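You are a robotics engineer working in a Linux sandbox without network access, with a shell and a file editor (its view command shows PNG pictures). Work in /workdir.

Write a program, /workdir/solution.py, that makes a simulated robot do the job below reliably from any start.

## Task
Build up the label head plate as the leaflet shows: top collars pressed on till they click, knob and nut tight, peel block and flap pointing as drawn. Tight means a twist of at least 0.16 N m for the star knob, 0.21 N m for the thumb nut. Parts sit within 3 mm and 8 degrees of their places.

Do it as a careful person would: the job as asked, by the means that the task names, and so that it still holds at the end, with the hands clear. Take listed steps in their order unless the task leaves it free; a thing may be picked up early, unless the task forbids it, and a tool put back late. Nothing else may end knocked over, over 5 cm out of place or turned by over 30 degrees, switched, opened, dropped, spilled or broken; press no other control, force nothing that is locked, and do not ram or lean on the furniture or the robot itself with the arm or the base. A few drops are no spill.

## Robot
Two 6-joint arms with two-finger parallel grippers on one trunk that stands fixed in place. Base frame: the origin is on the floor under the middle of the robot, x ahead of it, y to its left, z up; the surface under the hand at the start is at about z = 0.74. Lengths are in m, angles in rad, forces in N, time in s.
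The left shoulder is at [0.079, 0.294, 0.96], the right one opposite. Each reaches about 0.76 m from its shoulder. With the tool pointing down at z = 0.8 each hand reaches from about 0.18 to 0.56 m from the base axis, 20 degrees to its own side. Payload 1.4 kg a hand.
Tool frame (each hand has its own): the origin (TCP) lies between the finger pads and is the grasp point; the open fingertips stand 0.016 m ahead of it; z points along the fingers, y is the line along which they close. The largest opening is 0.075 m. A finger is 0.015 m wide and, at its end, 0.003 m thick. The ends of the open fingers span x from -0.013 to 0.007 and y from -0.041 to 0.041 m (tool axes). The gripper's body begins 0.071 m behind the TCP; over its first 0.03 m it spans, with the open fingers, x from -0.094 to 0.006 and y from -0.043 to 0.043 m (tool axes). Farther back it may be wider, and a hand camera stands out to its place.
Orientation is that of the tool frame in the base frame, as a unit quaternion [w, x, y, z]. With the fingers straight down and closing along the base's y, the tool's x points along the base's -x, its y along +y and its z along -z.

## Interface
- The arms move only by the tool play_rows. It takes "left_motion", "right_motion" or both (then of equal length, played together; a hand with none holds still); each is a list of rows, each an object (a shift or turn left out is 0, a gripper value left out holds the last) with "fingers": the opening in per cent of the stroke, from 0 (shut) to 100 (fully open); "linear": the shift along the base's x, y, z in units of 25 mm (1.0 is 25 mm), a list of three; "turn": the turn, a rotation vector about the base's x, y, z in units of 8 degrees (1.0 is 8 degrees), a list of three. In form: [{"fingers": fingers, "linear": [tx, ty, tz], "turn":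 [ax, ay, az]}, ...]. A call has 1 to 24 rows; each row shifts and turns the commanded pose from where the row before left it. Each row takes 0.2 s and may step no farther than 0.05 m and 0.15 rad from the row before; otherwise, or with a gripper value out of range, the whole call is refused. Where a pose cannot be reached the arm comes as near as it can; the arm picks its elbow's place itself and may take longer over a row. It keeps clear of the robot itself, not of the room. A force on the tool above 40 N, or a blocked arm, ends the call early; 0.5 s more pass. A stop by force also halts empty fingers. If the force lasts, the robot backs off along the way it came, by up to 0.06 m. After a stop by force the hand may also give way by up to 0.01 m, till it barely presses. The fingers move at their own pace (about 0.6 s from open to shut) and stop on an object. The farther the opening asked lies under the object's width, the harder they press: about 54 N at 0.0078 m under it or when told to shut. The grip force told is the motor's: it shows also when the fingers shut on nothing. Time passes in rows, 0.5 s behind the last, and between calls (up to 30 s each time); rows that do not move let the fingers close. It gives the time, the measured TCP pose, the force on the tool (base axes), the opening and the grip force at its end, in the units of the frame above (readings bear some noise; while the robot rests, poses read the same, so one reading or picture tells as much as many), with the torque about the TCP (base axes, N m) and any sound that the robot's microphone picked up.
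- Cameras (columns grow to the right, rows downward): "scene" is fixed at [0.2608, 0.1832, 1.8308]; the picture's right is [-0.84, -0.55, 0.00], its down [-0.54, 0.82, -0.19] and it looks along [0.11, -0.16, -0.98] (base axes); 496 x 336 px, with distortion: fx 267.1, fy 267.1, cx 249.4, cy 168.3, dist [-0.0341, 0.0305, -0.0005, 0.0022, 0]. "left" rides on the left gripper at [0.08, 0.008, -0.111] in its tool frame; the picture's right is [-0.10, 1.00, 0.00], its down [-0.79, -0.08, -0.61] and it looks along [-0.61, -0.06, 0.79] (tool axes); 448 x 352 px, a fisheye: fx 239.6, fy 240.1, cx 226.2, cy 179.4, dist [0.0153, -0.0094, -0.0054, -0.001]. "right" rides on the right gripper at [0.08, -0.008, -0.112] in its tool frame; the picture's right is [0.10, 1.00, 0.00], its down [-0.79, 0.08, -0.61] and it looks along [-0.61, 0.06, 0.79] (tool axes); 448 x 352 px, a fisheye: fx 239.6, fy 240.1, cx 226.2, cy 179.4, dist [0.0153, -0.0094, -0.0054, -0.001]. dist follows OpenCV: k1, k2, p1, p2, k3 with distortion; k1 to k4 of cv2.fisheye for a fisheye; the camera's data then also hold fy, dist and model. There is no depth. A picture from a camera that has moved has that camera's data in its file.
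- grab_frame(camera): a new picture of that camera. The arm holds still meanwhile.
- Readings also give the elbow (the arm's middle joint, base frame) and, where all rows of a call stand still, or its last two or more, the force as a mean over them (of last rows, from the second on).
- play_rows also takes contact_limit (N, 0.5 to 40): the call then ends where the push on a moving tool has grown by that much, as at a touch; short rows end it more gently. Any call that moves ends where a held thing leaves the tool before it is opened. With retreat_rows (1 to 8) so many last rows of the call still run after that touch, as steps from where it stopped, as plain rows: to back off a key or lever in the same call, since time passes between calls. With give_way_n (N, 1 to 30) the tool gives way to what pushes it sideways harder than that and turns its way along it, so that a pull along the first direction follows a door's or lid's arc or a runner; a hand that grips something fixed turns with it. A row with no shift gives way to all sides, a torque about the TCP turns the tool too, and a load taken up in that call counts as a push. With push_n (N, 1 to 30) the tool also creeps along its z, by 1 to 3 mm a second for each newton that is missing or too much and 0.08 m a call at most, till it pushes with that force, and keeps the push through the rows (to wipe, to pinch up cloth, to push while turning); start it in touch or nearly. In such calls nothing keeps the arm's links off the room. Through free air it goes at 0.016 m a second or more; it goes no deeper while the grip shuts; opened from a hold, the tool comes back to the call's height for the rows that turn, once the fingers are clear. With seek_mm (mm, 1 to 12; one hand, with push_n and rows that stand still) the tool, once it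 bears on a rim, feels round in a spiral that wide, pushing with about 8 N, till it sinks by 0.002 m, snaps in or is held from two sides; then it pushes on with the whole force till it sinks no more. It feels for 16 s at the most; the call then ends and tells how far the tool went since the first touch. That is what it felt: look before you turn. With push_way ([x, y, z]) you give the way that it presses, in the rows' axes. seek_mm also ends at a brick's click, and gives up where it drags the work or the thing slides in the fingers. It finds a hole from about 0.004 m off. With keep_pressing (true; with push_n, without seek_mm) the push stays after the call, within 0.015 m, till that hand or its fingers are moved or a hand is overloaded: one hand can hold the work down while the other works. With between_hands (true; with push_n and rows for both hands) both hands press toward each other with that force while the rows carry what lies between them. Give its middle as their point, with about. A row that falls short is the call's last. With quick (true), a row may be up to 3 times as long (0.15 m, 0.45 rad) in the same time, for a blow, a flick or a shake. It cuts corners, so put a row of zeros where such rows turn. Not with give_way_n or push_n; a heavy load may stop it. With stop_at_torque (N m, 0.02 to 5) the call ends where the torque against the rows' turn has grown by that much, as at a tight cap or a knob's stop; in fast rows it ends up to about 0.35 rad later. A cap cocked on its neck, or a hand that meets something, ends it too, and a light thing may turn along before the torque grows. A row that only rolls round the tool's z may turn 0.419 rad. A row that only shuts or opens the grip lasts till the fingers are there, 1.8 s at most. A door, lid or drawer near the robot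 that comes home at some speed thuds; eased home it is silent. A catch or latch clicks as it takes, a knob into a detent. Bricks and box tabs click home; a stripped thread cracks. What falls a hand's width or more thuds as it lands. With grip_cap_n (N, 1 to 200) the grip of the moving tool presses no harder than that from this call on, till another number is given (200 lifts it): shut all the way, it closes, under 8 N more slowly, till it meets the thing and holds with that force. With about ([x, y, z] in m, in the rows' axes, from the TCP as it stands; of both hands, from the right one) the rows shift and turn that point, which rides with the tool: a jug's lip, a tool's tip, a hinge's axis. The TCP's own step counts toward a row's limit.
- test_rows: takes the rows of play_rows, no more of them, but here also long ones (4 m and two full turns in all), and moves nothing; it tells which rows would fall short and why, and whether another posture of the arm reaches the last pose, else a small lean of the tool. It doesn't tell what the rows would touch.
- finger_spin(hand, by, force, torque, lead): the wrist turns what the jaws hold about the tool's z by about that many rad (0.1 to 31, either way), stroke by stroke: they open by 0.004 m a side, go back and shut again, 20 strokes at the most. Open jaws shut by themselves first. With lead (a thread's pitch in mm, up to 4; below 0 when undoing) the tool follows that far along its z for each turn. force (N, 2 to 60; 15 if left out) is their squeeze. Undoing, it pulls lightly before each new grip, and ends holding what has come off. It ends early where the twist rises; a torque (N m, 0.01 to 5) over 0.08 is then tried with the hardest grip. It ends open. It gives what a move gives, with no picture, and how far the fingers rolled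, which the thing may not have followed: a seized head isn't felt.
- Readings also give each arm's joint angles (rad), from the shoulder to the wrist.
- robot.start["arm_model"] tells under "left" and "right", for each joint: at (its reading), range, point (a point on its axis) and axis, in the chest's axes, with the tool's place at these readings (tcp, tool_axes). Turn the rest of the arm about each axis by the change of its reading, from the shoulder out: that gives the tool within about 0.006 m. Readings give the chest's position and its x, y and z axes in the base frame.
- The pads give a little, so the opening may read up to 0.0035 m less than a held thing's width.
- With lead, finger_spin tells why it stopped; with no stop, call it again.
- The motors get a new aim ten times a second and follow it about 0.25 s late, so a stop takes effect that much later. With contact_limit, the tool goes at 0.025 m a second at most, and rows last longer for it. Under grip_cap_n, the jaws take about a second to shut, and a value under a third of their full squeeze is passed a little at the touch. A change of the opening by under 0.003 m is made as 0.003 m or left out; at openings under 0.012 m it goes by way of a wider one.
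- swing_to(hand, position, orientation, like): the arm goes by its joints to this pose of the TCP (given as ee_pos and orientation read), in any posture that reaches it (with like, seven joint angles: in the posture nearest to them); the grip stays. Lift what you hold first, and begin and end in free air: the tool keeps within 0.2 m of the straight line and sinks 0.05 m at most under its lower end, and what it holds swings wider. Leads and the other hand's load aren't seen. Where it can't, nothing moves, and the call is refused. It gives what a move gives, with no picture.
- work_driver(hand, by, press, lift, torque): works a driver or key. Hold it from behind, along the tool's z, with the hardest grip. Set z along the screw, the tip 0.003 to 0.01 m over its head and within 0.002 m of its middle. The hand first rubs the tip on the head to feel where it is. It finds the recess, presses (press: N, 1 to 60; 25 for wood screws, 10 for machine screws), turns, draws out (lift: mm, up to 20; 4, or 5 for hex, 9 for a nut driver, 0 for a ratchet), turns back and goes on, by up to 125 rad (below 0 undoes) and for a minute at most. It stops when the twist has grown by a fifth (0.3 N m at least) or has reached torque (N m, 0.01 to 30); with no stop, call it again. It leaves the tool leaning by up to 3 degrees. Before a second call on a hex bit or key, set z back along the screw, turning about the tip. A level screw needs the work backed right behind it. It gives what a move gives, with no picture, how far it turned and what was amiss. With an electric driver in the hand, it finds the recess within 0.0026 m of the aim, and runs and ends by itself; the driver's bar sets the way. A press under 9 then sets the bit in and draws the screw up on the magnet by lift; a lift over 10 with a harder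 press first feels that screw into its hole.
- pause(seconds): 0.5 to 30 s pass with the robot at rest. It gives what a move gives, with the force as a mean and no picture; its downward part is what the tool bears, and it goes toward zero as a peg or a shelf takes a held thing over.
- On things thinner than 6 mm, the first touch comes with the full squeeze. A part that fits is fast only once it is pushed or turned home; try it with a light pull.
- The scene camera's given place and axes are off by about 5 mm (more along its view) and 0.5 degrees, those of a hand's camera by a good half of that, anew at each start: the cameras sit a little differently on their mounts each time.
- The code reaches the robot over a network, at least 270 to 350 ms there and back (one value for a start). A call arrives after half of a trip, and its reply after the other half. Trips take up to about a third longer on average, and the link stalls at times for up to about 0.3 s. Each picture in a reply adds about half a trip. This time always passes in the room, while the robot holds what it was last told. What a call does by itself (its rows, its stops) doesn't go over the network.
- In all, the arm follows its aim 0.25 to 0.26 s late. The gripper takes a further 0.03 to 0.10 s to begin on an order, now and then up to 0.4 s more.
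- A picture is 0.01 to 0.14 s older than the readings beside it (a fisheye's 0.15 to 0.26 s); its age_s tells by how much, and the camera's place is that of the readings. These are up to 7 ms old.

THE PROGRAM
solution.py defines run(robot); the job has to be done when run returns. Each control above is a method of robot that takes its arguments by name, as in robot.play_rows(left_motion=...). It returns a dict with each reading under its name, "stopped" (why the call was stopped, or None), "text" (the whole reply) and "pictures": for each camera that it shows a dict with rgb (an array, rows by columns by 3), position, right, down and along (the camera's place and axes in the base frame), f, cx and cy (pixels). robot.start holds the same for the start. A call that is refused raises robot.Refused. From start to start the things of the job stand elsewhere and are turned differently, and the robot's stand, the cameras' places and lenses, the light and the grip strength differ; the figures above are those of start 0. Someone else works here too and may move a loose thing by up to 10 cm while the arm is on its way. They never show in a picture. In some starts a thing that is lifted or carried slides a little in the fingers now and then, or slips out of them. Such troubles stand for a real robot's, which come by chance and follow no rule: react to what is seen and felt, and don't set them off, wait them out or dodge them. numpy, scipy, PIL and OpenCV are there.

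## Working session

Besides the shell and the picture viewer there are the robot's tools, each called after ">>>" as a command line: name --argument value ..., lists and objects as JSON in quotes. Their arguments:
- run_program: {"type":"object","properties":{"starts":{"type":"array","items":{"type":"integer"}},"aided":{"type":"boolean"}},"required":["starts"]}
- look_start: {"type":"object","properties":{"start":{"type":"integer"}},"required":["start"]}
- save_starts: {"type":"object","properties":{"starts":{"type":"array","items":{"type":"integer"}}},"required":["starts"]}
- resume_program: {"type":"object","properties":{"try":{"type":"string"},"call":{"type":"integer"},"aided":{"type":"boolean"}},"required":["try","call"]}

Start 0 reads:
t: 0.0
left_ee_pos: [0.3446, 0.1957, 0.9627]
left_orientation: [0.002, 0.0, 1.0, 0.002]
left_ft_force: [-1.3, -0.7, -0.9]
left_moment: [0.02, -0.01, 0.02]
left_finger_gap: 0.0751
left_grasp_force: 0.0
left_joint angles: [0.309, 0.276, 0.0, 1.578, 1.285, 1.574, 0.309]
left_elbow: [0.1479, 0.2721, 1.214]
right_ee_pos: [0.2802, -0.4383, 0.9933]
right_orientation: [0.004, 0.003, 1.0, -0.008]
right_ft_force: [0.2, 0.7, 0.4]
right_moment: [0.01, -0.03, -0.03]
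right_finger_gap: 0.0751
right_grasp_force: 0.1
right_joint angles: [-0.476, 0.089, 0.0, 1.681, 1.36, 1.583, -0.469]
right_elbow: [0.0981, -0.3199, 1.2229]
chest position: [0.0002, 0.0002, 0.96]
chest axes: [[1.0, 0.0, 0.0], [0.0, 1.0, 0.0], [0.0, 0.0, 1.0]]
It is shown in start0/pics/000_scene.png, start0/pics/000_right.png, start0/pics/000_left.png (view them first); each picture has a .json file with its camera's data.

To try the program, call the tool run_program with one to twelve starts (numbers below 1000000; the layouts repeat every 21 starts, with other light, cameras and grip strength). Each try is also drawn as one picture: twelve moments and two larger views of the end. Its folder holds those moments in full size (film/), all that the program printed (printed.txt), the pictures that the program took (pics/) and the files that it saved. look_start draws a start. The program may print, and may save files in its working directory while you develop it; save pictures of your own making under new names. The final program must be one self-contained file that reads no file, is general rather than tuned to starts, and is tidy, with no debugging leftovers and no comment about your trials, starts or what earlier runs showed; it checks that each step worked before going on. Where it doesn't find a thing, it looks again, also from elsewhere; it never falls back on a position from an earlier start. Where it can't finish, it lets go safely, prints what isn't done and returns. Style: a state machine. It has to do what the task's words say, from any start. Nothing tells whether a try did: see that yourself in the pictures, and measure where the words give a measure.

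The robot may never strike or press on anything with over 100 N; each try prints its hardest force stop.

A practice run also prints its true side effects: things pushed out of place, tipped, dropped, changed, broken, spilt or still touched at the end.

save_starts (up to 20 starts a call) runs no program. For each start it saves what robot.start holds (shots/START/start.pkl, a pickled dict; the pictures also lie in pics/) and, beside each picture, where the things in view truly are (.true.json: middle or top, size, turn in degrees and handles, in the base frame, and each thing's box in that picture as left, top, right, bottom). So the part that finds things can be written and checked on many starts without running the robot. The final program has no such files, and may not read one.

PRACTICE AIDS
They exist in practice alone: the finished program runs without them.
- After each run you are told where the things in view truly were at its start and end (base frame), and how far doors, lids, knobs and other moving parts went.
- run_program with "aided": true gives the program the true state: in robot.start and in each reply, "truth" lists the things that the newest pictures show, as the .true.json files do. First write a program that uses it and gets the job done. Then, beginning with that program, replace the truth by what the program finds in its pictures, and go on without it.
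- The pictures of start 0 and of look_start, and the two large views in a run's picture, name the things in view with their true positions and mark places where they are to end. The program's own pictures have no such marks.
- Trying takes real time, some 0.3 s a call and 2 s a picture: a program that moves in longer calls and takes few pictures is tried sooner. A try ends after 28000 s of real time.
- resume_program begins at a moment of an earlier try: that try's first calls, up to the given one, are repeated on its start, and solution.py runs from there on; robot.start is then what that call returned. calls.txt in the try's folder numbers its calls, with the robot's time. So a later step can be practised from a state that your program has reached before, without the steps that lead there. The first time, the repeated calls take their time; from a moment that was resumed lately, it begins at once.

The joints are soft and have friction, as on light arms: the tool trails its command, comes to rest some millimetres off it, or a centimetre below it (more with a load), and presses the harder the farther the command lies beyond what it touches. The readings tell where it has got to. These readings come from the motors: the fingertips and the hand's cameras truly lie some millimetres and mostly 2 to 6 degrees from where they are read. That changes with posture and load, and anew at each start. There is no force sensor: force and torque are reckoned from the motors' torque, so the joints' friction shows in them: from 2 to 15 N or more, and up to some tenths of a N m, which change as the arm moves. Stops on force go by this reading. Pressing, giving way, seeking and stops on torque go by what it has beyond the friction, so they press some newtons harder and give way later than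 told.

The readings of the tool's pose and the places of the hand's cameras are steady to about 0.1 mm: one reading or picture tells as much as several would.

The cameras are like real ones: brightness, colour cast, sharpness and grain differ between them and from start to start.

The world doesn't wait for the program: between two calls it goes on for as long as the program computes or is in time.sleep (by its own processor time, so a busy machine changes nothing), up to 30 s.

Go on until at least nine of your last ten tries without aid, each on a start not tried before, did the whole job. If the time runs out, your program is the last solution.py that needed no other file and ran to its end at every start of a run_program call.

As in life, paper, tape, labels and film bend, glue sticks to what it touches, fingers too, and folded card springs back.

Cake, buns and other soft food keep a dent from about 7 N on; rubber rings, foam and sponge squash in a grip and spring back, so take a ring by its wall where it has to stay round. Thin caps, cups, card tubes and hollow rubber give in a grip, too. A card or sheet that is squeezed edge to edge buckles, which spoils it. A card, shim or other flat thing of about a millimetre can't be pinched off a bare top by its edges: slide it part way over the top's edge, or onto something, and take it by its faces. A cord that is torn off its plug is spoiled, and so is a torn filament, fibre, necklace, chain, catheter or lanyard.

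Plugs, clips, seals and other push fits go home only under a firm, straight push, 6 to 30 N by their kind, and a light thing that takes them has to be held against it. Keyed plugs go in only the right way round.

```bash
cd /workdir; ls -laR . | head -50; cat start0/pics/*.json; nproc; free -g; python3 -c "import cv2, scipy, numpy; print(cv2.__version__, scipy.__version__, numpy.__version__)"
```

```text
.:
total 16
drwxr-xr-x  4 agent agent 4096 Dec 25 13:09 .
drwxr-xr-x 22 root  root  4096 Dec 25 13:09 ..
drwxr-xr-x  2 agent agent 4096 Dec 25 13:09 pics
drwxr-xr-x  3 agent agent 4096 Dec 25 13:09 start0

./pics:
total 8
drwxr-xr-x 2 agent agent 4096 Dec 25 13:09 .
drwxr-xr-x 4 agent agent 4096 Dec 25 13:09 ..

./start0:
total 12
drwxr-xr-x 3 agent agent 4096 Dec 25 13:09 .
drwxr-xr-x 4 agent agent 4096 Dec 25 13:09 ..
drwxr-xr-x 2 agent agent 4096 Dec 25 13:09 pics

./start0/pics:
total 680
drwxr-xr-x 2 agent agent   4096 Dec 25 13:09 .
drwxr-xr-x 3 agent agent   4096 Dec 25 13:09 ..
-rw-r--r-- 1 agent agent    276 Jan  1  1970 000_left.json
-rw-r--r-- 1 agent agent 238166 Jan  1  1970 000_left.png
-rw-r--r-- 1 agent agent    276 Jan  1  1970 000_right.json
-rw-r--r-- 1 agent agent 194956 Jan  1  1970 000_right.png
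-rw-r--r-- 1 agent agent    276 Jan  1  1970 000_scene.json
-rw-r--r-- 1 agent agent 236314 Jan  1  1970 000_scene.png
{"position": [0.2637, 0.2031, 1.0743], "right": [0.0971, 0.9952, 0.0029], "down": [0.7847, -0.0783, 0.6149], "along": [0.6122, -0.0573, -0.7885], "f": 239.6, "cx": 226.2, "cy": 179.4, "fy": 240.1, "dist": [0.0153, -0.0094, -0.0054, -0.001], "model": "fisheye", "age_s": 0.202}{"position": [0.2004, -0.4439, 1.1049], "right": [-0.0914, 0.9957, -0.0164], "down": [0.784, 0.0821, 0.6154], "along": [0.6141, 0.0434, -0.7881], "f": 239.6, "cx": 226.2, "cy": 179.4, "fy": 240.1, "dist": [0.0153, -0.0094, -0.0054, -0.001], "model": "fisheye", "age_s": 0.212}{"position": [0.2608, 0.1832, 1.8308], "right": [-0.8367, -0.5477, 0.0], "down": [-0.5373, 0.8208, -0.194], "along": [0.1063, -0.1623, -0.981], "f": 267.1, "cx": 249.4, "cy": 168.3, "fy": 267.1, "dist": [-0.0341, 0.0305, -0.0005, 0.0022, 0], "model": "radial", "age_s": 0.126}2
               total        used        free      shared  buff/cache   available
Mem:               3           0           3           0           0           3
Swap:              0           0           0
4.12.0 1.16.1 2.3.5
```

View /workdir/start0/pics/000_scene.png

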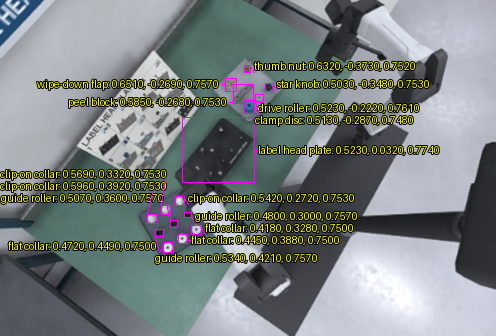

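View /workdir/start0/pics/000_right.png

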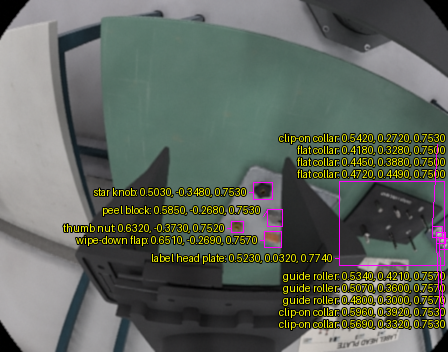

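View /workdir/start0/pics/000_left.png

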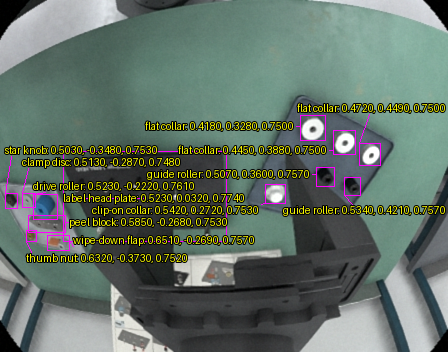

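>>> save_starts --starts '[0,1,2,3,4,5,6,7,8,9,10,11,12,13,14,15,16,17,18,19]'

```text
shots/0: start.pkl, pics/000_scene.true.json, pics/000_right.true.json, pics/000_left.true.json
shots/1: start.pkl, pics/000_scene.true.json, pics/000_right.true.json, pics/000_left.true.json
shots/2: start.pkl, pics/000_scene.true.json, pics/000_right.true.json, pics/000_left.true.json
shots/3: start.pkl, pics/000_scene.true.json, pics/000_right.true.json, pics/000_left.true.json
shots/4: start.pkl, pics/000_scene.true.json, pics/000_right.true.json, pics/000_left.true.json
shots/5: start.pkl, pics/000_scene.true.json, pics/000_right.true.json, pics/000_left.true.json
shots/6: start.pkl, pics/000_scene.true.json, pics/000_right.true.json, pics/000_left.true.json
shots/7: start.pkl, pics/000_scene.true.json, pics/000_right.true.json, pics/000_left.true.json
shots/8: start.pkl, pics/000_scene.true.json, pics/000_right.true.json, pics/000_left.true.json
shots/9: start.pkl, pics/000_scene.true.json, pics/000_right.true.json, pics/000_left.true.json
shots/10: start.pkl, pics/000_scene.true.json, pics/000_right.true.json, pics/000_left.true.json
shots/11: start.pkl, pics/000_scene.true.json, pics/000_right.true.json, pics/000_left.true.json
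shots/12: start.pkl, pics/000_scene.true.json, pics/000_right.true.json, pics/000_left.true.json
shots/13: start.pkl, pics/000_scene.true.json, pics/000_right.true.json, pics/000_left.true.json
shots/14: start.pkl, pics/000_scene.true.json, pics/000_right.true.json, pics/000_left.true.json
shots/15: start.pkl, pics/000_scene.true.json, pics/000_right.true.json, pics/000_left.true.json
shots/16: start.pkl, pics/000_scene.true.json, pics/000_right.true.json, pics/000_left.true.json
shots/17: start.pkl, pics/000_scene.true.json, pics/000_right.true.json, pics/000_left.true.json
shots/18: start.pkl, pics/000_scene.true.json, pics/000_right.true.json, pics/000_left.true.json
shots/19: start.pkl, pics/000_scene.true.json, pics/000_right.true.json, pics/000_left.true.json
```

>>> look_start --start 1

```text
t: 0.0
left_ee_pos: [0.2934, 0.1593, 1.0198]
left_orientation: [-0.001, 0.0, 1.0, -0.003]
left_ft_force: [0.3, 0.1, 0.4]
left_moment: [0.01, 0.03, 0.02]
left_finger_gap: 0.0749
left_grasp_force: 0.1
left_joint angles: [0.466, 0.159, 0.0, 1.494, 1.487, 1.564, 0.466]
left_elbow: [0.1149, 0.2722, 1.2208]
right_ee_pos: [0.3177, -0.1007, 0.9636]
right_orientation: [-0.001, 0.0, 1.0, 0.002]
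right_ft_force: [-0.5, 0.2, -0.7]
right_moment: [0.05, 0.03, -0.03]
right_finger_gap: 0.0749
right_grasp_force: 0.1
right_joint angles: [0.581, 0.346, 0.0, 1.484, 1.312, 1.566, 0.581]
right_elbow: [0.1509, -0.2399, 1.2081]
chest position: [0.0, -0.0001, 0.9601]
chest axes: [[1.0, 0.0, 0.0], [0.0, 1.0, 0.0], [0.0, 0.0, 1.0]]
pictures: runs/002_start1/pics/000_scene.png, runs/002_start1/pics/000_right.png, runs/002_start1/pics/000_left.png
```

```bash
cd /workdir; ls shots/0 shots/0/pics; cat shots/0/pics/000_scene.true.json; python3 -c "
import pickle
d=pickle.load(open('shots/0/start.pkl','rb'))
for k,v in d.items():
    if k=='pictures':
        for c,p in v.items(): print(c,{a:(b if a!='rgb' else b.shape) for a,b in p.items()})
    else: print(k,repr(v))
"
```

```text
shots/0:
pics
start.pkl

shots/0/pics:
000_left.json
000_left.png
000_left.true.json
000_right.json
000_right.png
000_right.true.json
000_scene.json
000_scene.png
000_scene.true.json
{"time_s": 0.0, "things": [{"name": "label head plate", "centre": [0.523, 0.032, 0.774], "size": [0.3, 0.17, 0.068], "yaw": -94.0, "tilt": 0, "foot_top_z": [0.74, 0.808], "box": [182, 117, 254, 182]}, {"name": "flat collar", "centre": [0.472, 0.449, 0.75], "size": [0.036, 0.036, 0.012], "yaw": -114.0, "tilt": 0, "foot_top_z": [0.744, 0.756], "box": [163, 242, 173, 252]}, {"name": "guide roller", "centre": [0.534, 0.421, 0.757], "size": [0.023, 0.023, 0.026], "yaw": -114.0, "tilt": 0, "foot_top_z": [0.744, 0.77], "box": [155, 229, 163, 236]}, {"name": "flat collar", "centre": [0.445, 0.388, 0.75], "size": [0.036, 0.036, 0.012], "yaw": -114.0, "tilt": 0, "foot_top_z": [0.744, 0.756], "box": [178, 234, 187, 243]}, {"name": "guide roller", "centre": [0.507, 0.36, 0.757], "size": [0.023, 0.023, 0.026], "yaw": -114.0, "tilt": 0,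 "foot_top_z": [0.744, 0.77], "box": [170, 220, 177, 227]}, {"name": "flat collar", "centre": [0.418, 0.328, 0.75], "size": [0.036, 0.036, 0.012], "yaw": -114.0, "tilt": 0, "foot_top_z": [0.744, 0.756], "box": [191, 225, 201, 234]}, {"name": "guide roller", "centre": [0.48, 0.3, 0.757], "size": [0.023, 0.023, 0.026], "yaw": -114.0, "tilt": 0, "foot_top_z": [0.744, 0.77], "box": [184, 212, 191, 217]}, {"name": "drive roller", "centre": [0.523, -0.222, 0.761], "size": [0.044, 0.044, 0.034], "yaw": -99.0, "tilt": 0, "foot_top_z": [0.744, 0.778], "box": [244, 100, 254, 113]}, {"name": "clamp disc", "centre": [0.513, -0.287, 0.748], "size": [0.034, 0.034, 0.009], "yaw": -99.0, "tilt": 0, "foot_top_z": [0.744, 0.753], "box": [255, 94, 263, 102]}, {"name": "peel block", "centre": [0.585, -0.268, 0.753], "size": [0.107, 0.024, 0.018], "yaw": -99.0, "tilt": 0, "foot_top_z": [0.744, 0.762], "box": [233, 84, 253, 103]}, {"name": "wipe-down flap", "centre": [0.651, -0.269, 0.757], "size": [0.061, 0.022, 0.026], "yaw": -99.0, "tilt": 0, "foot_top_z": [0.744, 0.77], "box": [225, 78, 236, 91]}, {"name": "clip-on collar", "centre": [0.596, 0.392, 0.753], "size": [0.036, 0.036, 0.019], "yaw": -24.0, "tilt": 0, "foot_top_z": [0.744, 0.763], "box": [147, 214, 157, 223]}, {"name": "clip-on collar", "centre": [0.569, 0.332, 0.753], "size": [0.036, 0.036, 0.019], "yaw": -24.0, "tilt": 0, "foot_top_z": [0.744, 0.763], "box": [161, 205, 170, 214]}, {"name": "clip-on collar", "centre": [0.542, 0.272, 0.753], "size": [0.036, 0.036, 0.019], "yaw": -24.0, "tilt": 0, "foot_top_z": [0.744, 0.763], "box": [175, 196, 184, 205]}, {"name": "star knob", "centre": [0.503, -0.348, 0.753], "size": [0.037, 0.035, 0.019], "yaw": -9.0, "tilt": 0, "foot_top_z": [0.744, 0.763], "box": [265, 83, 273, 91]}, {"name":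 "thumb nut", "centre": [0.632, -0.373, 0.752], "size": [0.028, 0.028, 0.016], "yaw": -9.0, "tilt": 0, "foot_top_z": [0.744, 0.76], "box": [244, 65, 250, 72]}]}stopped None
text 't: 0.0\nleft_ee_pos: [0.3446, 0.1957, 0.9627]\nleft_orientation: [0.002, 0.0, 1.0, 0.002]\nleft_ft_force: [-1.3, -0.7, -0.9]\nleft_moment: [0.02, -0.01, 0.02]\nleft_finger_gap: 0.0751\nleft_grasp_force: 0.0\nleft_joint angles: [0.309, 0.276, 0.0, 1.578, 1.285, 1.574, 0.309]\nleft_elbow: [0.1479, 0.2721, 1.214]\nright_ee_pos: [0.2802, -0.4383, 0.9933]\nright_orientation: [0.004, 0.003, 1.0, -0.008]\nright_ft_force: [0.2, 0.7, 0.4]\nright_moment: [0.01, -0.03, -0.03]\nright_finger_gap: 0.0751\nright_grasp_force: 0.1\nright_joint angles: [-0.476, 0.089, 0.0, 1.681, 1.36, 1.583, -0.469]\nright_elbow: [0.0981, -0.3199, 1.2229]\nchest position: [0.0002, 0.0002, 0.96]\nchest axes: [[1.0, 0.0, 0.0], [0.0, 1.0, 0.0], [0.0, 0.0, 1.0]]'
t 0.0
left_ee_pos [0.3446, 0.1957, 0.9627]
left_orientation [0.002, 0.0, 1.0, 0.002]
left_ft_force [-1.3, -0.7, -0.9]
left_moment [0.02, -0.01, 0.02]
left_finger_gap 0.0751
left_grasp_force 0.0
left_joint angles [0.309, 0.276, 0.0, 1.578, 1.285, 1.574, 0.309]
left_elbow [0.1479, 0.2721, 1.214]
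right_ee_pos [0.2802, -0.4383, 0.9933]
right_orientation [0.004, 0.003, 1.0, -0.008]
right_ft_force [0.2, 0.7, 0.4]
right_moment [0.01, -0.03, -0.03]
right_finger_gap 0.0751
right_grasp_force 0.1
right_joint angles [-0.476, 0.089, 0.0, 1.681, 1.36, 1.583, -0.469]
right_elbow [0.0981, -0.3199, 1.2229]
chest position [0.0002, 0.0002, 0.96]
chest axes [[1.0, 0.0, 0.0], [0.0, 1.0, 0.0], [0.0, 0.0, 1.0]]
scene {'position': array([0.2608, 0.1832, 1.8308]), 'right': array([-0.8367, -0.5477,  0.    ]), 'down': array([-0.5373,  0.8208, -0.194 ]), 'along': array([ 0.1063, -0.1623, -0.981 ]), 'f': 267.1, 'cx': 249.4, 'cy': 168.3, 'fy': 267.1, 'dist': array([-0.0341,  0.0305, -0.0005,  0.0022,  0.    ]), 'model': 'radial', 'age_s': 0.126, 'rgb': (336, 496, 3)}
right {'position': array([ 0.2004, -0.4439,  1.1049]), 'right': array([-0.0914,  0.9957, -0.0164]), 'down': array([0.784 , 0.0821, 0.6154]), 'along': array([ 0.6141,  0.0434, -0.7881]), 'f': 239.6, 'cx': 226.2, 'cy': 179.4, 'fy': 240.1, 'dist': array([ 0.0153, -0.0094, -0.0054, -0.001 ]), 'model': 'fisheye', 'age_s': 0.212, 'rgb': (352, 448, 3)}
left {'position': array([0.2637, 0.2031, 1.0743]), 'right': array([0.0971, 0.9952, 0.0029]), 'down': array([ 0.7847, -0.0783,  0.6149]), 'along': array([ 0.6122, -0.0573, -0.7885]), 'f': 239.6, 'cx': 226.2, 'cy': 179.4, 'fy': 240.1, 'dist': array([ 0.0153, -0.0094, -0.0054, -0.001 ]), 'model': 'fisheye', 'age_s': 0.202, 'rgb': (352, 448, 3)}
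arm_model {'left': {'at': [0.3091, 0.27576, 0.0, 1.57795, 1.28474, 1.57464, 0.30927], 'range': [[-2.58309, 3.01942], [-1.53589, 2.05949], [0.0, 0.0], [0.03491, 3.05433], [-1.53589, 1.53589], [0.03491, 3.10669], [-2.05949, 2.05949]], 'point': [[0.06, 0.3, -0.0409], [0.079, 0.2939, 0.0], [0.079, 0.2939, 0.0], [0.1475, 0.272, 0.254], [0.3876, 0.1954, 0.2433], [0.4254, 0.1833, 0.1694], [0.388, 0.1954, 0.134]], 'axis': [[0.0, 0.0, -1.0], [0.3042, 0.9526, 0.0], [0.0, 0.0, 0.0], [0.3042, 0.9526, 0.0], [0.3042, 0.9526, 0.0], [0.9526, -0.3042, 0.0031], [-0.0041, -0.0026, 1.0]], 'slides': [False, False, False, False, False, False, False], 'tcp': [0.3445, 0.1958, 0.0028], 'tool_axes': [[-1.0, -0.0001, -0.0041], [-0.0001, 1.0, 0.0026], [0.0041, 0.0026, -1.0]]}, 'right': {'at': [-0.4763, 0.08831, 0.0, 1.68005, 1.36014, 1.58232, -0.46984], 'range': [[-2.58309, 3.01942], [-1.53589, 2.05949], [0.0, 0.0], [0.03491, 3.05433], [-1.53589, 1.53589], [0.03491, 3.10669], [-2.05949, 2.05949]], 'point': [[0.06, -0.3, -0.0409], [0.0778, -0.3091, 0.0], [0.0778, -0.3091, 0.0], [0.0985, -0.3198, 0.263], [0.3224, -0.4354, 0.2737], [0.3584, -0.4539, 0.2002], [0.3235, -0.4364, 0.1644]], 'axis': [[0.0, 0.0, 1.0], [0.4585, 0.8887, 0.0], [0.0, 0.0, 0.0], [0.4585, 0.8887, 0.0], [0.4585, 0.8887, 0.0], [-0.8886, 0.4584, -0.0131], [0.0064, -0.0162, -0.9998]], 'slides': [False, False, False, False, False, False, False], 'tcp': [0.2804, -0.4382, 0.0332], 'tool_axes': [[-1.0, 0.0064, -0.0065], [0.0065, 0.9999, -0.0161], [0.0064, -0.0162, -0.9998]]}}
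```

View /workdir/runs/002_start1/pics/000_scene.png

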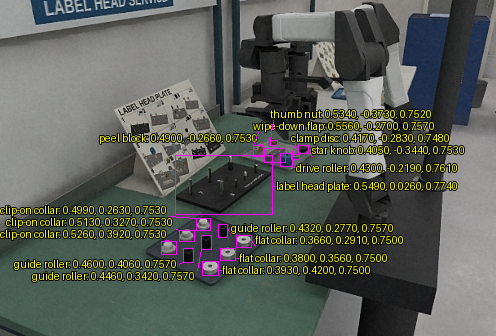

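```bash
cd /workdir; mkdir -p tmp; cat > tools_m.py <<'E'
import pickle, numpy as np, cv2, json
def load(s): return pickle.load(open(f'shots/{s}/start.pkl','rb'))
def mont(ims, cols, path):
    h=max(i.shape[0] for i in ims); w=max(i.shape[1] for i in ims)
    rows=(len(ims)+cols-1)//cols
    M=np.zeros((rows*h,cols*w,3),np.uint8)
    for k,i in enumerate(ims):
        r,c=divmod(k,cols); M[r*h:r*h+i.shape[0],c*w:c*w+i.shape[1]]=i
    cv2.imwrite(path,M[:,:,::-1])
E
python3 -c "
from tools_m import *
ims=[load(s)['pictures']['scene']['rgb'] for s in range(20)]
mont(ims[:12],4,'tmp/sc1.png'); mont(ims[12:],4,'tmp/sc2.png')
for s in range(20):
    d=load(s); p=d['pictures']['scene']
    print(s,p['position'],p['f'],p['rgb'].shape,d['pictures']['left']['rgb'].shape,d['pictures']['left']['f'],d['pictures']['left']['model'],d['left_ee_pos'],d['right_ee_pos'],d['chest position'])
"
python3 -c "
import json
for s in range(20):
    th={}
    for c in ['scene','left','right']:
        for t in json.load(open(f'shots/{s}/pics/000_{c}.true.json'))['things']:
            th[(t['name'],tuple(t['centre']))]=t
    print(s,len(th), [(t['name'],t['centre'],t['yaw'],t['size']) for t in th.values() if t['name'] in('label head plate','peel block')])
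"
```

```text
0 [0.2608 0.1832 1.8308] 267.1 (336, 496, 3) (352, 448, 3) 239.6 fisheye [0.3446, 0.1957, 0.9627] [0.2802, -0.4383, 0.9933] [0.0002, 0.0002, 0.96]
1 [-0.01   1.123  1.377] 430.0 (336, 496, 3) (352, 448, 3) 239.6 fisheye [0.2934, 0.1593, 1.0198] [0.3177, -0.1007, 0.9636] [0.0, -0.0001, 0.9601]
2 [ 0.2493 -0.1927  1.8672] 349.2 (336, 496, 3) (352, 448, 3) 239.6 fisheye [0.292, 0.4135, 0.9624] [0.3177, -0.2343, 1.0159] [0.0002, 0.0, 0.96]
3 [0.113  0.0631 1.8032] 415.3 (336, 496, 3) (352, 448, 3) 239.6 fisheye [0.2974, 0.3998, 0.9641] [0.3383, -0.3279, 0.9637] [-0.0, 0.0001, 0.9599]
4 [0.1844 0.1474 1.8139] 369.6 (336, 496, 3) (352, 448, 3) 239.6 fisheye [0.3051, 0.3909, 0.9829] [0.3394, -0.3501, 0.9643] [0.0001, -0.0001, 0.9599]
5 [ 0.0943 -0.1045  2.1627] 430.0 (336, 496, 3) (352, 448, 3) 239.6 fisheye [0.2622, 0.4653, 0.9613] [0.3112, -0.1148, 0.9625] [0.0, 0.0, 0.9599]
6 [0.255  0.1624 1.8495] 360.3 (336, 496, 3) (352, 448, 3) 239.6 fisheye [0.2328, 0.4982, 0.9631] [0.3153, -0.099, 0.9635] [0.0001, -0.0002, 0.9599]
7 [-0.1079 -0.2704  2.1493] 430.0 (336, 496, 3) (352, 448, 3) 239.6 fisheye [0.2997, 0.3935, 0.9619] [0.2894, -0.3, 0.9643] [0.0, 0.0, 0.9601]
8 [0.1873 0.5111 1.6774] 380.8 (336, 496, 3) (352, 448, 3) 239.6 fisheye [0.2694, 0.4576, 0.9632] [0.3062, -0.1313, 0.9637] [-0.0001, 0.0001, 0.96]
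9 [ 0.1095 -0.2194  2.1478] 430.0 (336, 496, 3) (352, 448, 3) 239.6 fisheye [0.2483, 0.4766, 0.9632] [0.3156, -0.1079, 0.9636] [0.0002, -0.0002, 0.9598]
10 [-0.1089 -0.9043  1.167 ] 415.7 (336, 496, 3) (352, 448, 3) 239.6 fisheye [0.3038, 0.3832, 0.9634] [0.2986, -0.2563, 1.0153] [-0.0001, -0.0001, 0.9601]
11 [ 0.2986 -0.0716  1.8803] 372.8 (336, 496, 3) (352, 448, 3) 239.6 fisheye [0.2917, 0.4152, 0.9634] [0.3394, -0.2005, 0.9637] [0.0001, 0.0001, 0.96]
12 [ 0.0413 -0.2761  1.8189] 325.6 (336, 496, 3) (352, 448, 3) 239.6 fisheye [0.3083, 0.3762, 0.9631] [0.3093, -0.3012, 0.9642] [-0.0, 0.0, 0.9601]
13 [ 0.3262 -0.0584  1.8846] 299.8 (336, 496, 3) (352, 448, 3) 239.6 fisheye [0.2649, 0.4626, 1.0042] [0.3093, -0.1268, 0.9639] [-0.0001, -0.0001, 0.9599]
14 [-0.0837 -1.2762  1.4042] 430.0 (336, 496, 3) (352, 448, 3) 239.6 fisheye [0.2743, 0.0191, 0.9651] [0.293, -0.2641, 0.9643] [-0.0, -0.0001, 0.9598]
15 [ 0.0103 -0.2847  2.1474] 430.0 (336, 496, 3) (352, 448, 3) 239.6 fisheye [0.3072, 0.382, 0.992] [0.3207, -0.2809, 1.002] [-0.0001, -0.0001, 0.9601]
16 [ 0.1276 -0.2709  2.1693] 430.0 (336, 496, 3) (352, 448, 3) 239.6 fisheye [0.2905, 0.4198, 0.9618] [0.3452, -0.1948, 0.9636] [0.0001, 0.0001, 0.9601]
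17 [ 0.2098 -0.1615  1.8545] 398.3 (336, 496, 3) (352, 448, 3) 239.6 fisheye [0.2982, 0.401, 0.9889] [0.3112, -0.243, 0.9971] [-0.0001, -0.0002, 0.9601]
18 [ 0.087  -0.514   1.7096] 356.6 (336, 496, 3) (352, 448, 3) 239.6 fisheye [0.2985, 0.4071, 0.9636] [0.3511, -0.2799, 0.9636] [-0.0003, -0.0, 0.9599]
19 [ 0.1176 -0.2787  1.8691] 420.4 (336, 496, 3) (352, 448, 3) 239.6 fisheye [0.3017, 0.3905, 0.9636] [0.3254, -0.2812, 1.019] [-0.0, -0.0001, 0.96]
0 16 [('label head plate', [0.523, 0.032, 0.774], -94.0, [0.3, 0.17, 0.068]), ('peel block', [0.585, -0.268, 0.753], -99.0, [0.107, 0.024, 0.018])]
1 16 [('label head plate', [0.549, 0.026, 0.774], -98.0, [0.3, 0.17, 0.068]), ('peel block', [0.49, -0.266, 0.753], -101.0, [0.107, 0.024, 0.018])]
2 16 [('label head plate', [0.424, -0.135, 0.774], -139.0, [0.3, 0.17, 0.068]), ('peel block', [0.501, -0.435, 0.753], -114.0, [0.107, 0.024, 0.018])]
3 16 [('label head plate', [0.388, -0.161, 0.774], -6.0, [0.3, 0.17, 0.068]), ('peel block', [0.377, -0.381, 0.753], -90.0, [0.107, 0.024, 0.018])]
4 16 [('label head plate', [0.386, -0.171, 0.774], -169.0, [0.3, 0.17, 0.068]), ('peel block', [0.451, -0.402, 0.753], -79.0, [0.107, 0.024, 0.018])]
5 16 [('label head plate', [0.52, -0.035, 0.774], -82.0, [0.3, 0.17, 0.068]), ('peel block', [0.509, -0.319, 0.753], -83.0, [0.107, 0.024, 0.018])]
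6 16 [('label head plate', [0.525, 0.066, 0.774], -90.0, [0.3, 0.17, 0.068]), ('peel block', [0.56, -0.247, 0.753], -78.0, [0.107, 0.024, 0.018])]
7 16 [('label head plate', [0.354, -0.184, 0.774], 156.0, [0.3, 0.17, 0.068]), ('peel block', [0.435, -0.485, 0.753], -97.0, [0.107, 0.024, 0.018])]
8 16 [('label head plate', [0.547, -0.031, 0.774], 86.0, [0.3, 0.17, 0.068]), ('peel block', [0.499, -0.34, 0.753], -97.0, [0.107, 0.024, 0.018])]
9 16 [('label head plate', [0.573, 0.031, 0.774], -11.0, [0.3, 0.17, 0.068]), ('peel block', [0.517, -0.275, 0.753], -57.0, [0.107, 0.024, 0.018])]
10 16 [('label head plate', [0.334, -0.187, 0.774], -15.0, [0.3, 0.17, 0.068]), ('peel block', [0.416, -0.479, 0.753], -101.0, [0.107, 0.024, 0.018])]
11 16 [('label head plate', [0.447, -0.141, 0.774], -174.0, [0.3, 0.17, 0.068]), ('peel block', [0.517, -0.433, 0.753], -84.0, [0.107, 0.024, 0.018])]
12 16 [('label head plate', [0.363, -0.194, 0.774], -10.0, [0.3, 0.17, 0.068]), ('peel block', [0.355, -0.463, 0.753], -60.0, [0.107, 0.024, 0.018])]
13 16 [('label head plate', [0.613, -0.034, 0.774], 9.0, [0.3, 0.17, 0.068]), ('peel block', [0.543, -0.317, 0.753], -52.0, [0.107, 0.024, 0.018])]
14 16 [('label head plate', [0.328, -0.18, 0.774], -148.0, [0.3, 0.17, 0.068]), ('peel block', [0.467, -0.49, 0.753], -121.0, [0.107, 0.024, 0.018])]
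15 16 [('label head plate', [0.4, -0.192, 0.774], 1.0, [0.3, 0.17, 0.068]), ('peel block', [0.439, -0.456, 0.753], -122.0, [0.107, 0.024, 0.018])]
16 16 [('label head plate', [0.42, -0.145, 0.774], 14.0, [0.3, 0.17, 0.068]), ('peel block', [0.422, -0.404, 0.753], -89.0, [0.107, 0.024, 0.018])]
17 16 [('label head plate', [0.461, -0.176, 0.774], 11.0, [0.3, 0.17, 0.068]), ('peel block', [0.517, -0.421, 0.753], -83.0, [0.107, 0.024, 0.018])]
18 16 [('label head plate', [0.456, -0.154, 0.774], -163.0, [0.3, 0.17, 0.068]), ('peel block', [0.516, -0.441, 0.753], -111.0, [0.107, 0.024, 0.018])]
19 16 [('label head plate', [0.359, -0.191, 0.774], -162.0, [0.3, 0.17, 0.068]), ('peel block', [0.554, -0.433, 0.753], -92.0, [0.107, 0.024, 0.018])]
```

View /workdir/tmp/sc1.png

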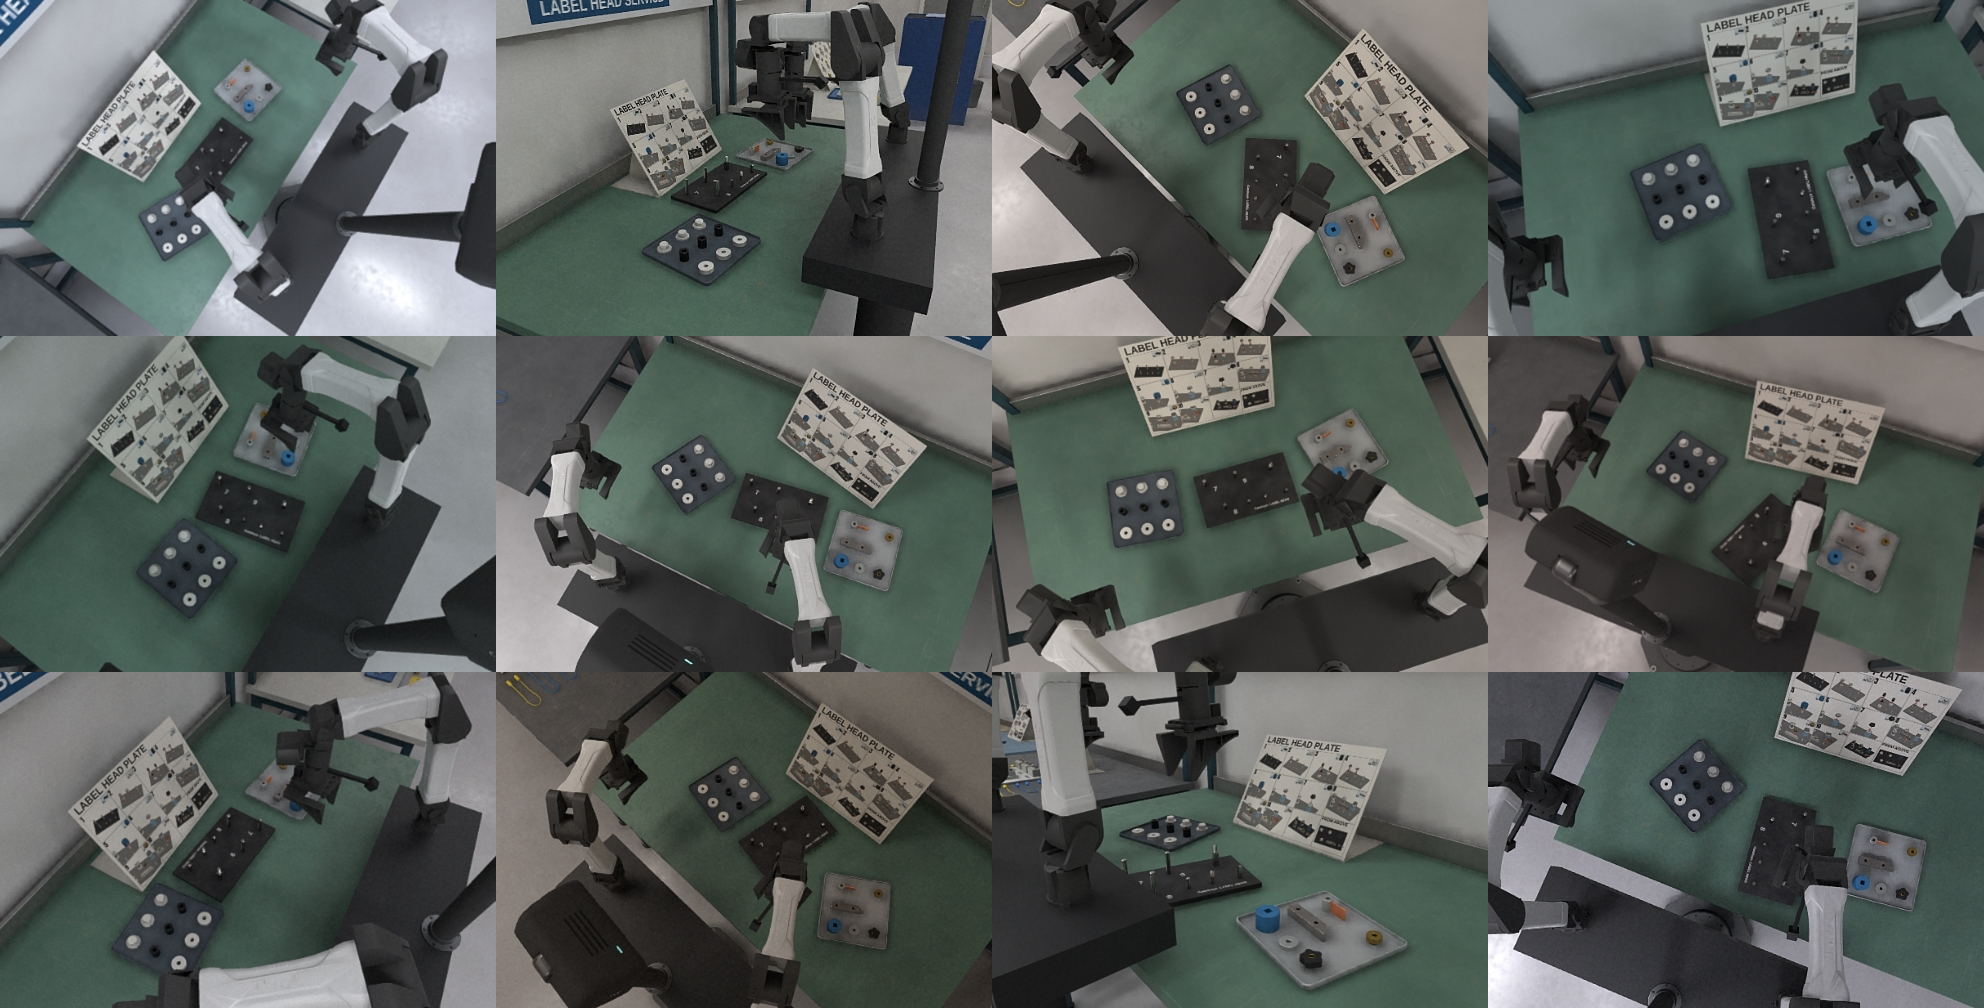

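View /workdir/tmp/sc2.png

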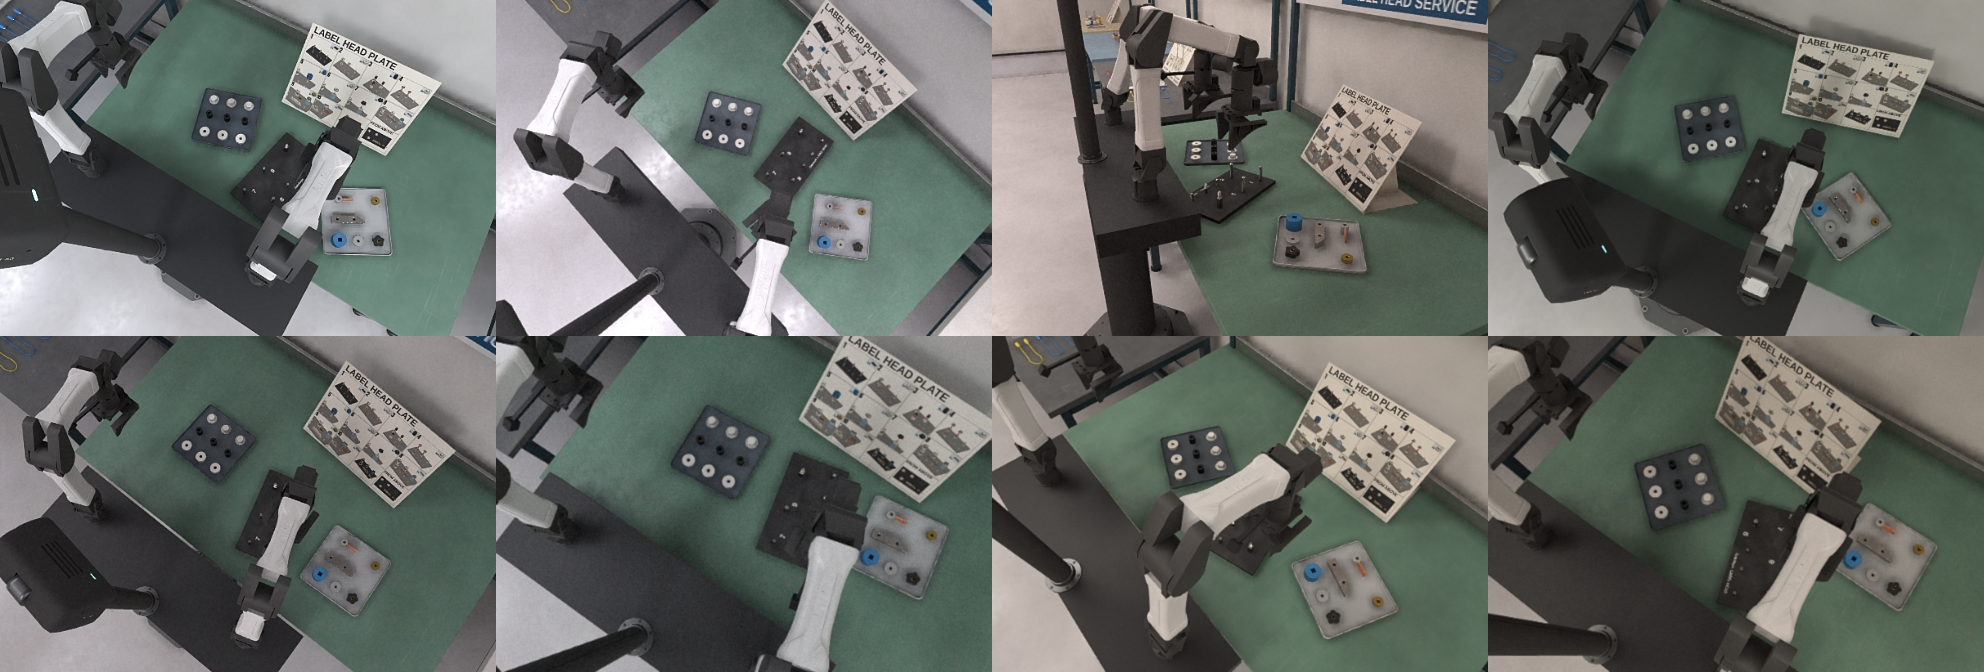

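```bash
cd /workdir; cat >> tools_m.py <<'E'
def truth(s):
    th={}
    for c in ['scene','left','right']:
        for t in json.load(open(f'shots/{s}/pics/000_{c}.true.json'))['things']:
            th[(t['name'],tuple(t['centre']))]=t
    return list(th.values())
E
python3 -c "
from tools_m import *
keys=set()
for s in range(20):
    T=truth(s)
    for t in T: keys|=set(t)
    print(s)
    pb=[t for t in T if t['name']=='drive roller'][0]
    a=np.radians(pb['yaw']); R=np.array([[np.cos(a),-np.sin(a)],[np.sin(a),np.cos(a)]])
    print('  R ',pb['centre'][:2],pb['yaw'],[(t['name'][:5],tuple(np.round(R.T@(np.array(t['centre'][:2])-pb['centre'][:2])*1000).astype(int).tolist()),int((t['yaw']-pb['yaw'])%360)) for t in T if t['name'] in('clamp disc','peel block','wipe-down flap','star knob','thumb nut')])
    g=[t for t in T if t['name']=='guide roller']; c=np.mean([t['centre'][:2] for t in g],0)
    a=np.radians(g[0]['yaw']); R=np.array([[np.cos(a),-np.sin(a)],[np.sin(a),np.cos(a)]])
    print('  L ',c.round(3),g[0]['yaw'],[(t['name'][:1],tuple(np.round(R.T@(np.array(t['centre'][:2])-c)*1000).astype(int).tolist())) for t in T if t['name'] in('flat collar','guide roller','clip-on collar')])
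print(keys)
print(set((t['name'],tuple(t['size']),tuple(t['foot_top_z'])) for s in range(20) for t in truth(s)))
"
```

```text
0
  R  [0.523, -0.222] -99.0 [('clamp', (66, 0), 0), ('peel ', (36, 68), 0), ('wipe-', (26, 134), 0), ('star ', (128, 0), 90), ('thumb', (132, 131), 90)]
  L  [0.507 0.36 ] -114.0 [('f', (-67, -68)), ('g', (-66, 0)), ('f', (0, -68)), ('g', (0, 0)), ('f', (66, -68)), ('g', (66, 0)), ('c', (-65, 68)), ('c', (1, 68)), ('c', (66, 68))]
1
  R  [0.43, -0.219] -101.0 [('clamp', (65, -1), 0), ('peel ', (35, 68), 0), ('wipe-', (26, 133), 0), ('star ', (127, -1), 90), ('thumb', (131, 131), 90)]
  L  [0.446 0.342] -102.0 [('f', (-66, -68)), ('g', (-66, 0)), ('f', (0, -68)), ('g', (0, 0)), ('f', (66, -68)), ('g', (66, 0)), ('c', (-66, 68)), ('c', (0, 69)), ('c', (66, 68))]
2
  R  [0.453, -0.375] -114.0 [('clamp', (66, 1), 0), ('peel ', (35, 68), 0), ('wipe-', (26, 134), 0), ('star ', (128, 1), 90), ('thumb', (131, 133), 90)]
  L  [0.503 0.18 ] -107.0 [('f', (-66, -69)), ('g', (-66, 0)), ('f', (1, -68)), ('g', (0, 0)), ('f', (67, -67)), ('g', (66, 0)), ('c', (-67, 67)), ('c', (-1, 68)), ('c', (66, 68))]
3
  R  [0.309, -0.345] -90.0 [('clamp', (66, -1), 0), ('peel ', (36, 68), 0), ('wipe-', (28, 134), 0), ('star ', (128, -1), 90), ('thumb', (133, 131), 90)]
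  L  [0.535 0.1  ] -80.0 [('f', (-66, -68)), ('g', (-66, 0)), ('f', (0, -68)), ('g', (0, 0)), ('f', (66, -69)), ('g', (66, 0)), ('c', (-65, 68)), ('c', (1, 68)), ('c', (67, 67))]
4
  R  [0.378, -0.38] -79.0 [('clamp', (66, -1), 0), ('peel ', (36, 67), 0), ('wipe-', (26, 134), 0), ('star ', (128, 0), 90), ('thumb', (131, 131), 90)]
  L  [0.448 0.078] -95.0 [('f', (-66, -68)), ('g', (-66, 0)), ('f', (0, -68)), ('g', (0, 0)), ('f', (66, -68)), ('g', (66, 0)), ('c', (-66, 68)), ('c', (0, 68)), ('c', (66, 68))]
5
  R  [0.437, -0.291] -83.0 [('clamp', (66, -1), 0), ('peel ', (37, 68), 0), ('wipe-', (27, 134), 0), ('star ', (129, -1), 90), ('thumb', (133, 131), 90)]
  L  [0.501 0.291] -118.0 [('f', (-66, -68)), ('g', (-66, 0)), ('f', (1, -68)), ('g', (0, 0)), ('f', (66, -68)), ('g', (66, 0)), ('c', (-66, 68)), ('c', (0, 68)), ('c', (66, 68))]
6
  R  [0.486, -0.227] -78.0 [('clamp', (66, 1), 0), ('peel ', (35, 68), 0), ('wipe-', (26, 135), 0), ('star ', (128, 1), 90), ('thumb', (132, 134), 90)]
  L  [0.557 0.387] -95.0 [('f', (-66, -68)), ('g', (-66, 0)), ('f', (-1, -68)), ('g', (0, 0)), ('f', (66, -69)), ('g', (66, 0)), ('c', (-66, 69)), ('c', (0, 68)), ('c', (66, 68))]
7
  R  [0.372, -0.441] -97.0 [('clamp', (67, -1), 0), ('peel ', (36, 68), 0), ('wipe-', (27, 133), 0), ('star ', (128, 0), 90), ('thumb', (133, 131), 90)]
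  L  [0.526 0.16 ] -105.0 [('f', (-66, -68)), ('g', (-66, 0)), ('f', (1, -68)), ('g', (0, 0)), ('f', (67, -67)), ('g', (66, 0)), ('c', (-67, 67)), ('c', (-1, 68)), ('c', (66, 68))]
8
  R  [0.436, -0.297] -97.0 [('clamp', (65, 0), 0), ('peel ', (35, 68), 0), ('wipe-', (25, 134), 0), ('star ', (128, 1), 90), ('thumb', (131, 133), 90)]
  L  [0.55  0.258] -86.0 [('f', (-67, -67)), ('g', (-66, 1)), ('f', (-1, -68)), ('g', (0, 0)), ('f', (65, -69)), ('g', (66, -1)), ('c', (-65, 69)), ('c', (1, 68)), ('c', (66, 68))]
9
  R  [0.44, -0.281] -57.0 [('clamp', (67, 0), 0), ('peel ', (37, 68), 0), ('wipe-', (28, 135), 0), ('star ', (128, -1), 90), ('thumb', (133, 132), 90)]
  L  [0.555 0.296] -101.0 [('f', (-67, -67)), ('g', (-66, 0)), ('f', (-1, -67)), ('g', (0, 0)), ('f', (66, -69)), ('g', (66, 0)), ('c', (-66, 69)), ('c', (0, 68)), ('c', (67, 68))]
10
  R  [0.356, -0.431] -101.0 [('clamp', (66, 0), 0), ('peel ', (36, 68), 0), ('wipe-', (27, 134), 0), ('star ', (127, -1), 90), ('thumb', (132, 132), 90)]
  L  [0.49  0.129] -76.0 [('f', (-66, -69)), ('g', (-66, 0)), ('f', (0, -68)), ('g', (0, 0)), ('f', (67, -67)), ('g', (66, 1)), ('c', (-67, 68)), ('c', (-1, 68)), ('c', (66, 69))]
11
  R  [0.446, -0.405] -84.0 [('clamp', (66, 0), 0), ('peel ', (35, 68), 0), ('wipe-', (25, 134), 0), ('star ', (128, 1), 90), ('thumb', (131, 133), 90)]
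  L  [0.545 0.164] -117.0 [('f', (-66, -69)), ('g', (-66, -1)), ('f', (0, -68)), ('g', (0, 0)), ('f', (66, -68)), ('g', (66, 0)), ('c', (-67, 67)), ('c', (-1, 67)), ('c', (65, 68))]
12
  R  [0.279, -0.466] -60.0 [('clamp', (66, 0), 0), ('peel ', (35, 67), 0), ('wipe-', (26, 134), 0), ('star ', (128, 0), 90), ('thumb', (132, 132), 90)]
  L  [0.461 0.074] -71.0 [('f', (-66, -68)), ('g', (-66, 0)), ('f', (0, -69)), ('g', (0, 0)), ('f', (66, -68)), ('g', (66, 0)), ('c', (-66, 67)), ('c', (0, 68)), ('c', (66, 69))]
13
  R  [0.467, -0.331] -52.0 [('clamp', (66, 0), 0), ('peel ', (36, 69), 0), ('wipe-', (26, 134), 0), ('star ', (128, 0), 90), ('thumb', (132, 132), 90)]
  L  [0.528 0.246] -59.0 [('f', (-65, -68)), ('g', (-66, 0)), ('f', (0, -68)), ('g', (0, 0)), ('f', (67, -68)), ('g', (66, 0)), ('c', (-66, 68)), ('c', (0, 68)), ('c', (66, 69))]
14
  R  [0.428, -0.425] -121.0 [('clamp', (66, 0), 0), ('peel ', (36, 67), 0), ('wipe-', (27, 134), 0), ('star ', (128, -1), 90), ('thumb', (132, 131), 90)]
  L  [0.398 0.145] -109.0 [('f', (-66, -68)), ('g', (-65, 0)), ('f', (0, -68)), ('g', (0, 0)), ('f', (66, -68)), ('g', (65, 0)), ('c', (-66, 68)), ('c', (0, 68)), ('c', (65, 68))]
15
  R  [0.4, -0.39] -122.0 [('clamp', (65, -1), 0), ('peel ', (35, 68), 0), ('wipe-', (27, 135), 0), ('star ', (128, 0), 90), ('thumb', (132, 132), 90)]
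  L  [0.511 0.071] -54.0 [('f', (-66, -68)), ('g', (-66, 0)), ('f', (1, -69)), ('g', (0, 0)), ('f', (67, -68)), ('g', (66, 0)), ('c', (-66, 68)), ('c', (0, 68)), ('c', (66, 68))]
16
  R  [0.353, -0.371] -89.0 [('clamp', (66, 0), 0), ('peel ', (34, 68), 0), ('wipe-', (25, 134), 0), ('star ', (128, 1), 90), ('thumb', (130, 133), 90)]
  L  [0.502 0.191] -92.0 [('f', (-66, -69)), ('g', (-66, -1)), ('f', (0, -68)), ('g', (0, 0)), ('f', (66, -67)), ('g', (66, 1)), ('c', (-66, 67)), ('c', (0, 68)), ('c', (66, 69))]
17
  R  [0.445, -0.394] -83.0 [('clamp', (66, 0), 0), ('peel ', (36, 68), 0), ('wipe-', (26, 134), 0), ('star ', (128, 0), 90), ('thumb', (132, 132), 90)]
  L  [0.478 0.115] -86.0 [('f', (-66, -68)), ('g', (-66, 0)), ('f', (1, -68)), ('g', (0, 0)), ('f', (66, -68)), ('g', (66, 0)), ('c', (-66, 68)), ('c', (0, 68)), ('c', (65, 69))]
18
  R  [0.465, -0.384] -111.0 [('clamp', (65, 0), 0), ('peel ', (35, 68), 0), ('wipe-', (26, 134), 0), ('star ', (128, 0), 90), ('thumb', (131, 132), 90)]
  L  [0.476 0.161] -115.0 [('f', (-66, -69)), ('g', (-66, -1)), ('f', (0, -68)), ('g', (0, 0)), ('f', (66, -68)), ('g', (66, 0)), ('c', (-67, 67)), ('c', (-1, 68)), ('c', (65, 68))]
19
  R  [0.487, -0.396] -92.0 [('clamp', (66, 0), 0), ('peel ', (35, 68), 0), ('wipe-', (26, 134), 0), ('star ', (128, 0), 90), ('thumb', (131, 133), 90)]
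  L  [0.403 0.126] -128.0 [('f', (-65, -68)), ('g', (-66, 0)), ('f', (0, -68)), ('g', (0, 0)), ('f', (67, -68)), ('g', (67, 0)), ('c', (-66, 68)), ('c', (0, 68)), ('c', (66, 68))]
{'foot_top_z', 'tilt', 'yaw', 'box', 'name', 'size', 'centre'}
{('peel block', (0.107, 0.024, 0.018), (0.744, 0.762)), ('guide roller', (0.023, 0.023, 0.026), (0.744, 0.77)), ('star knob', (0.037, 0.035, 0.019), (0.744, 0.763)), ('wipe-down flap', (0.061, 0.022, 0.026), (0.744, 0.77)), ('clamp disc', (0.034, 0.034, 0.009), (0.744, 0.753)), ('clip-on collar', (0.036, 0.036, 0.019), (0.744, 0.763)), ('thumb nut', (0.028, 0.028, 0.016), (0.744, 0.76)), ('flat collar', (0.036, 0.036, 0.012), (0.744, 0.756)), ('drive roller', (0.044, 0.044, 0.034), (0.744, 0.778)), ('label head plate', (0.3, 0.17, 0.068), (0.74, 0.808))}
```

```bash
cd /workdir; python3 -c "
from tools_m import *
ims=[]
for s in range(6):
    d=load(s); ims+= [d['pictures']['left']['rgb'],d['pictures']['right']['rgb']]
mont(ims,4,'tmp/h1.png')
im=load(3)['pictures']['scene']['rgb'][:140,200:380]
cv2.imwrite('tmp/l3.png',cv2.resize(im,None,fx=6,fy=6,interpolation=cv2.INTER_CUBIC)[:,:,::-1])
"
```

```text
(no output)
```

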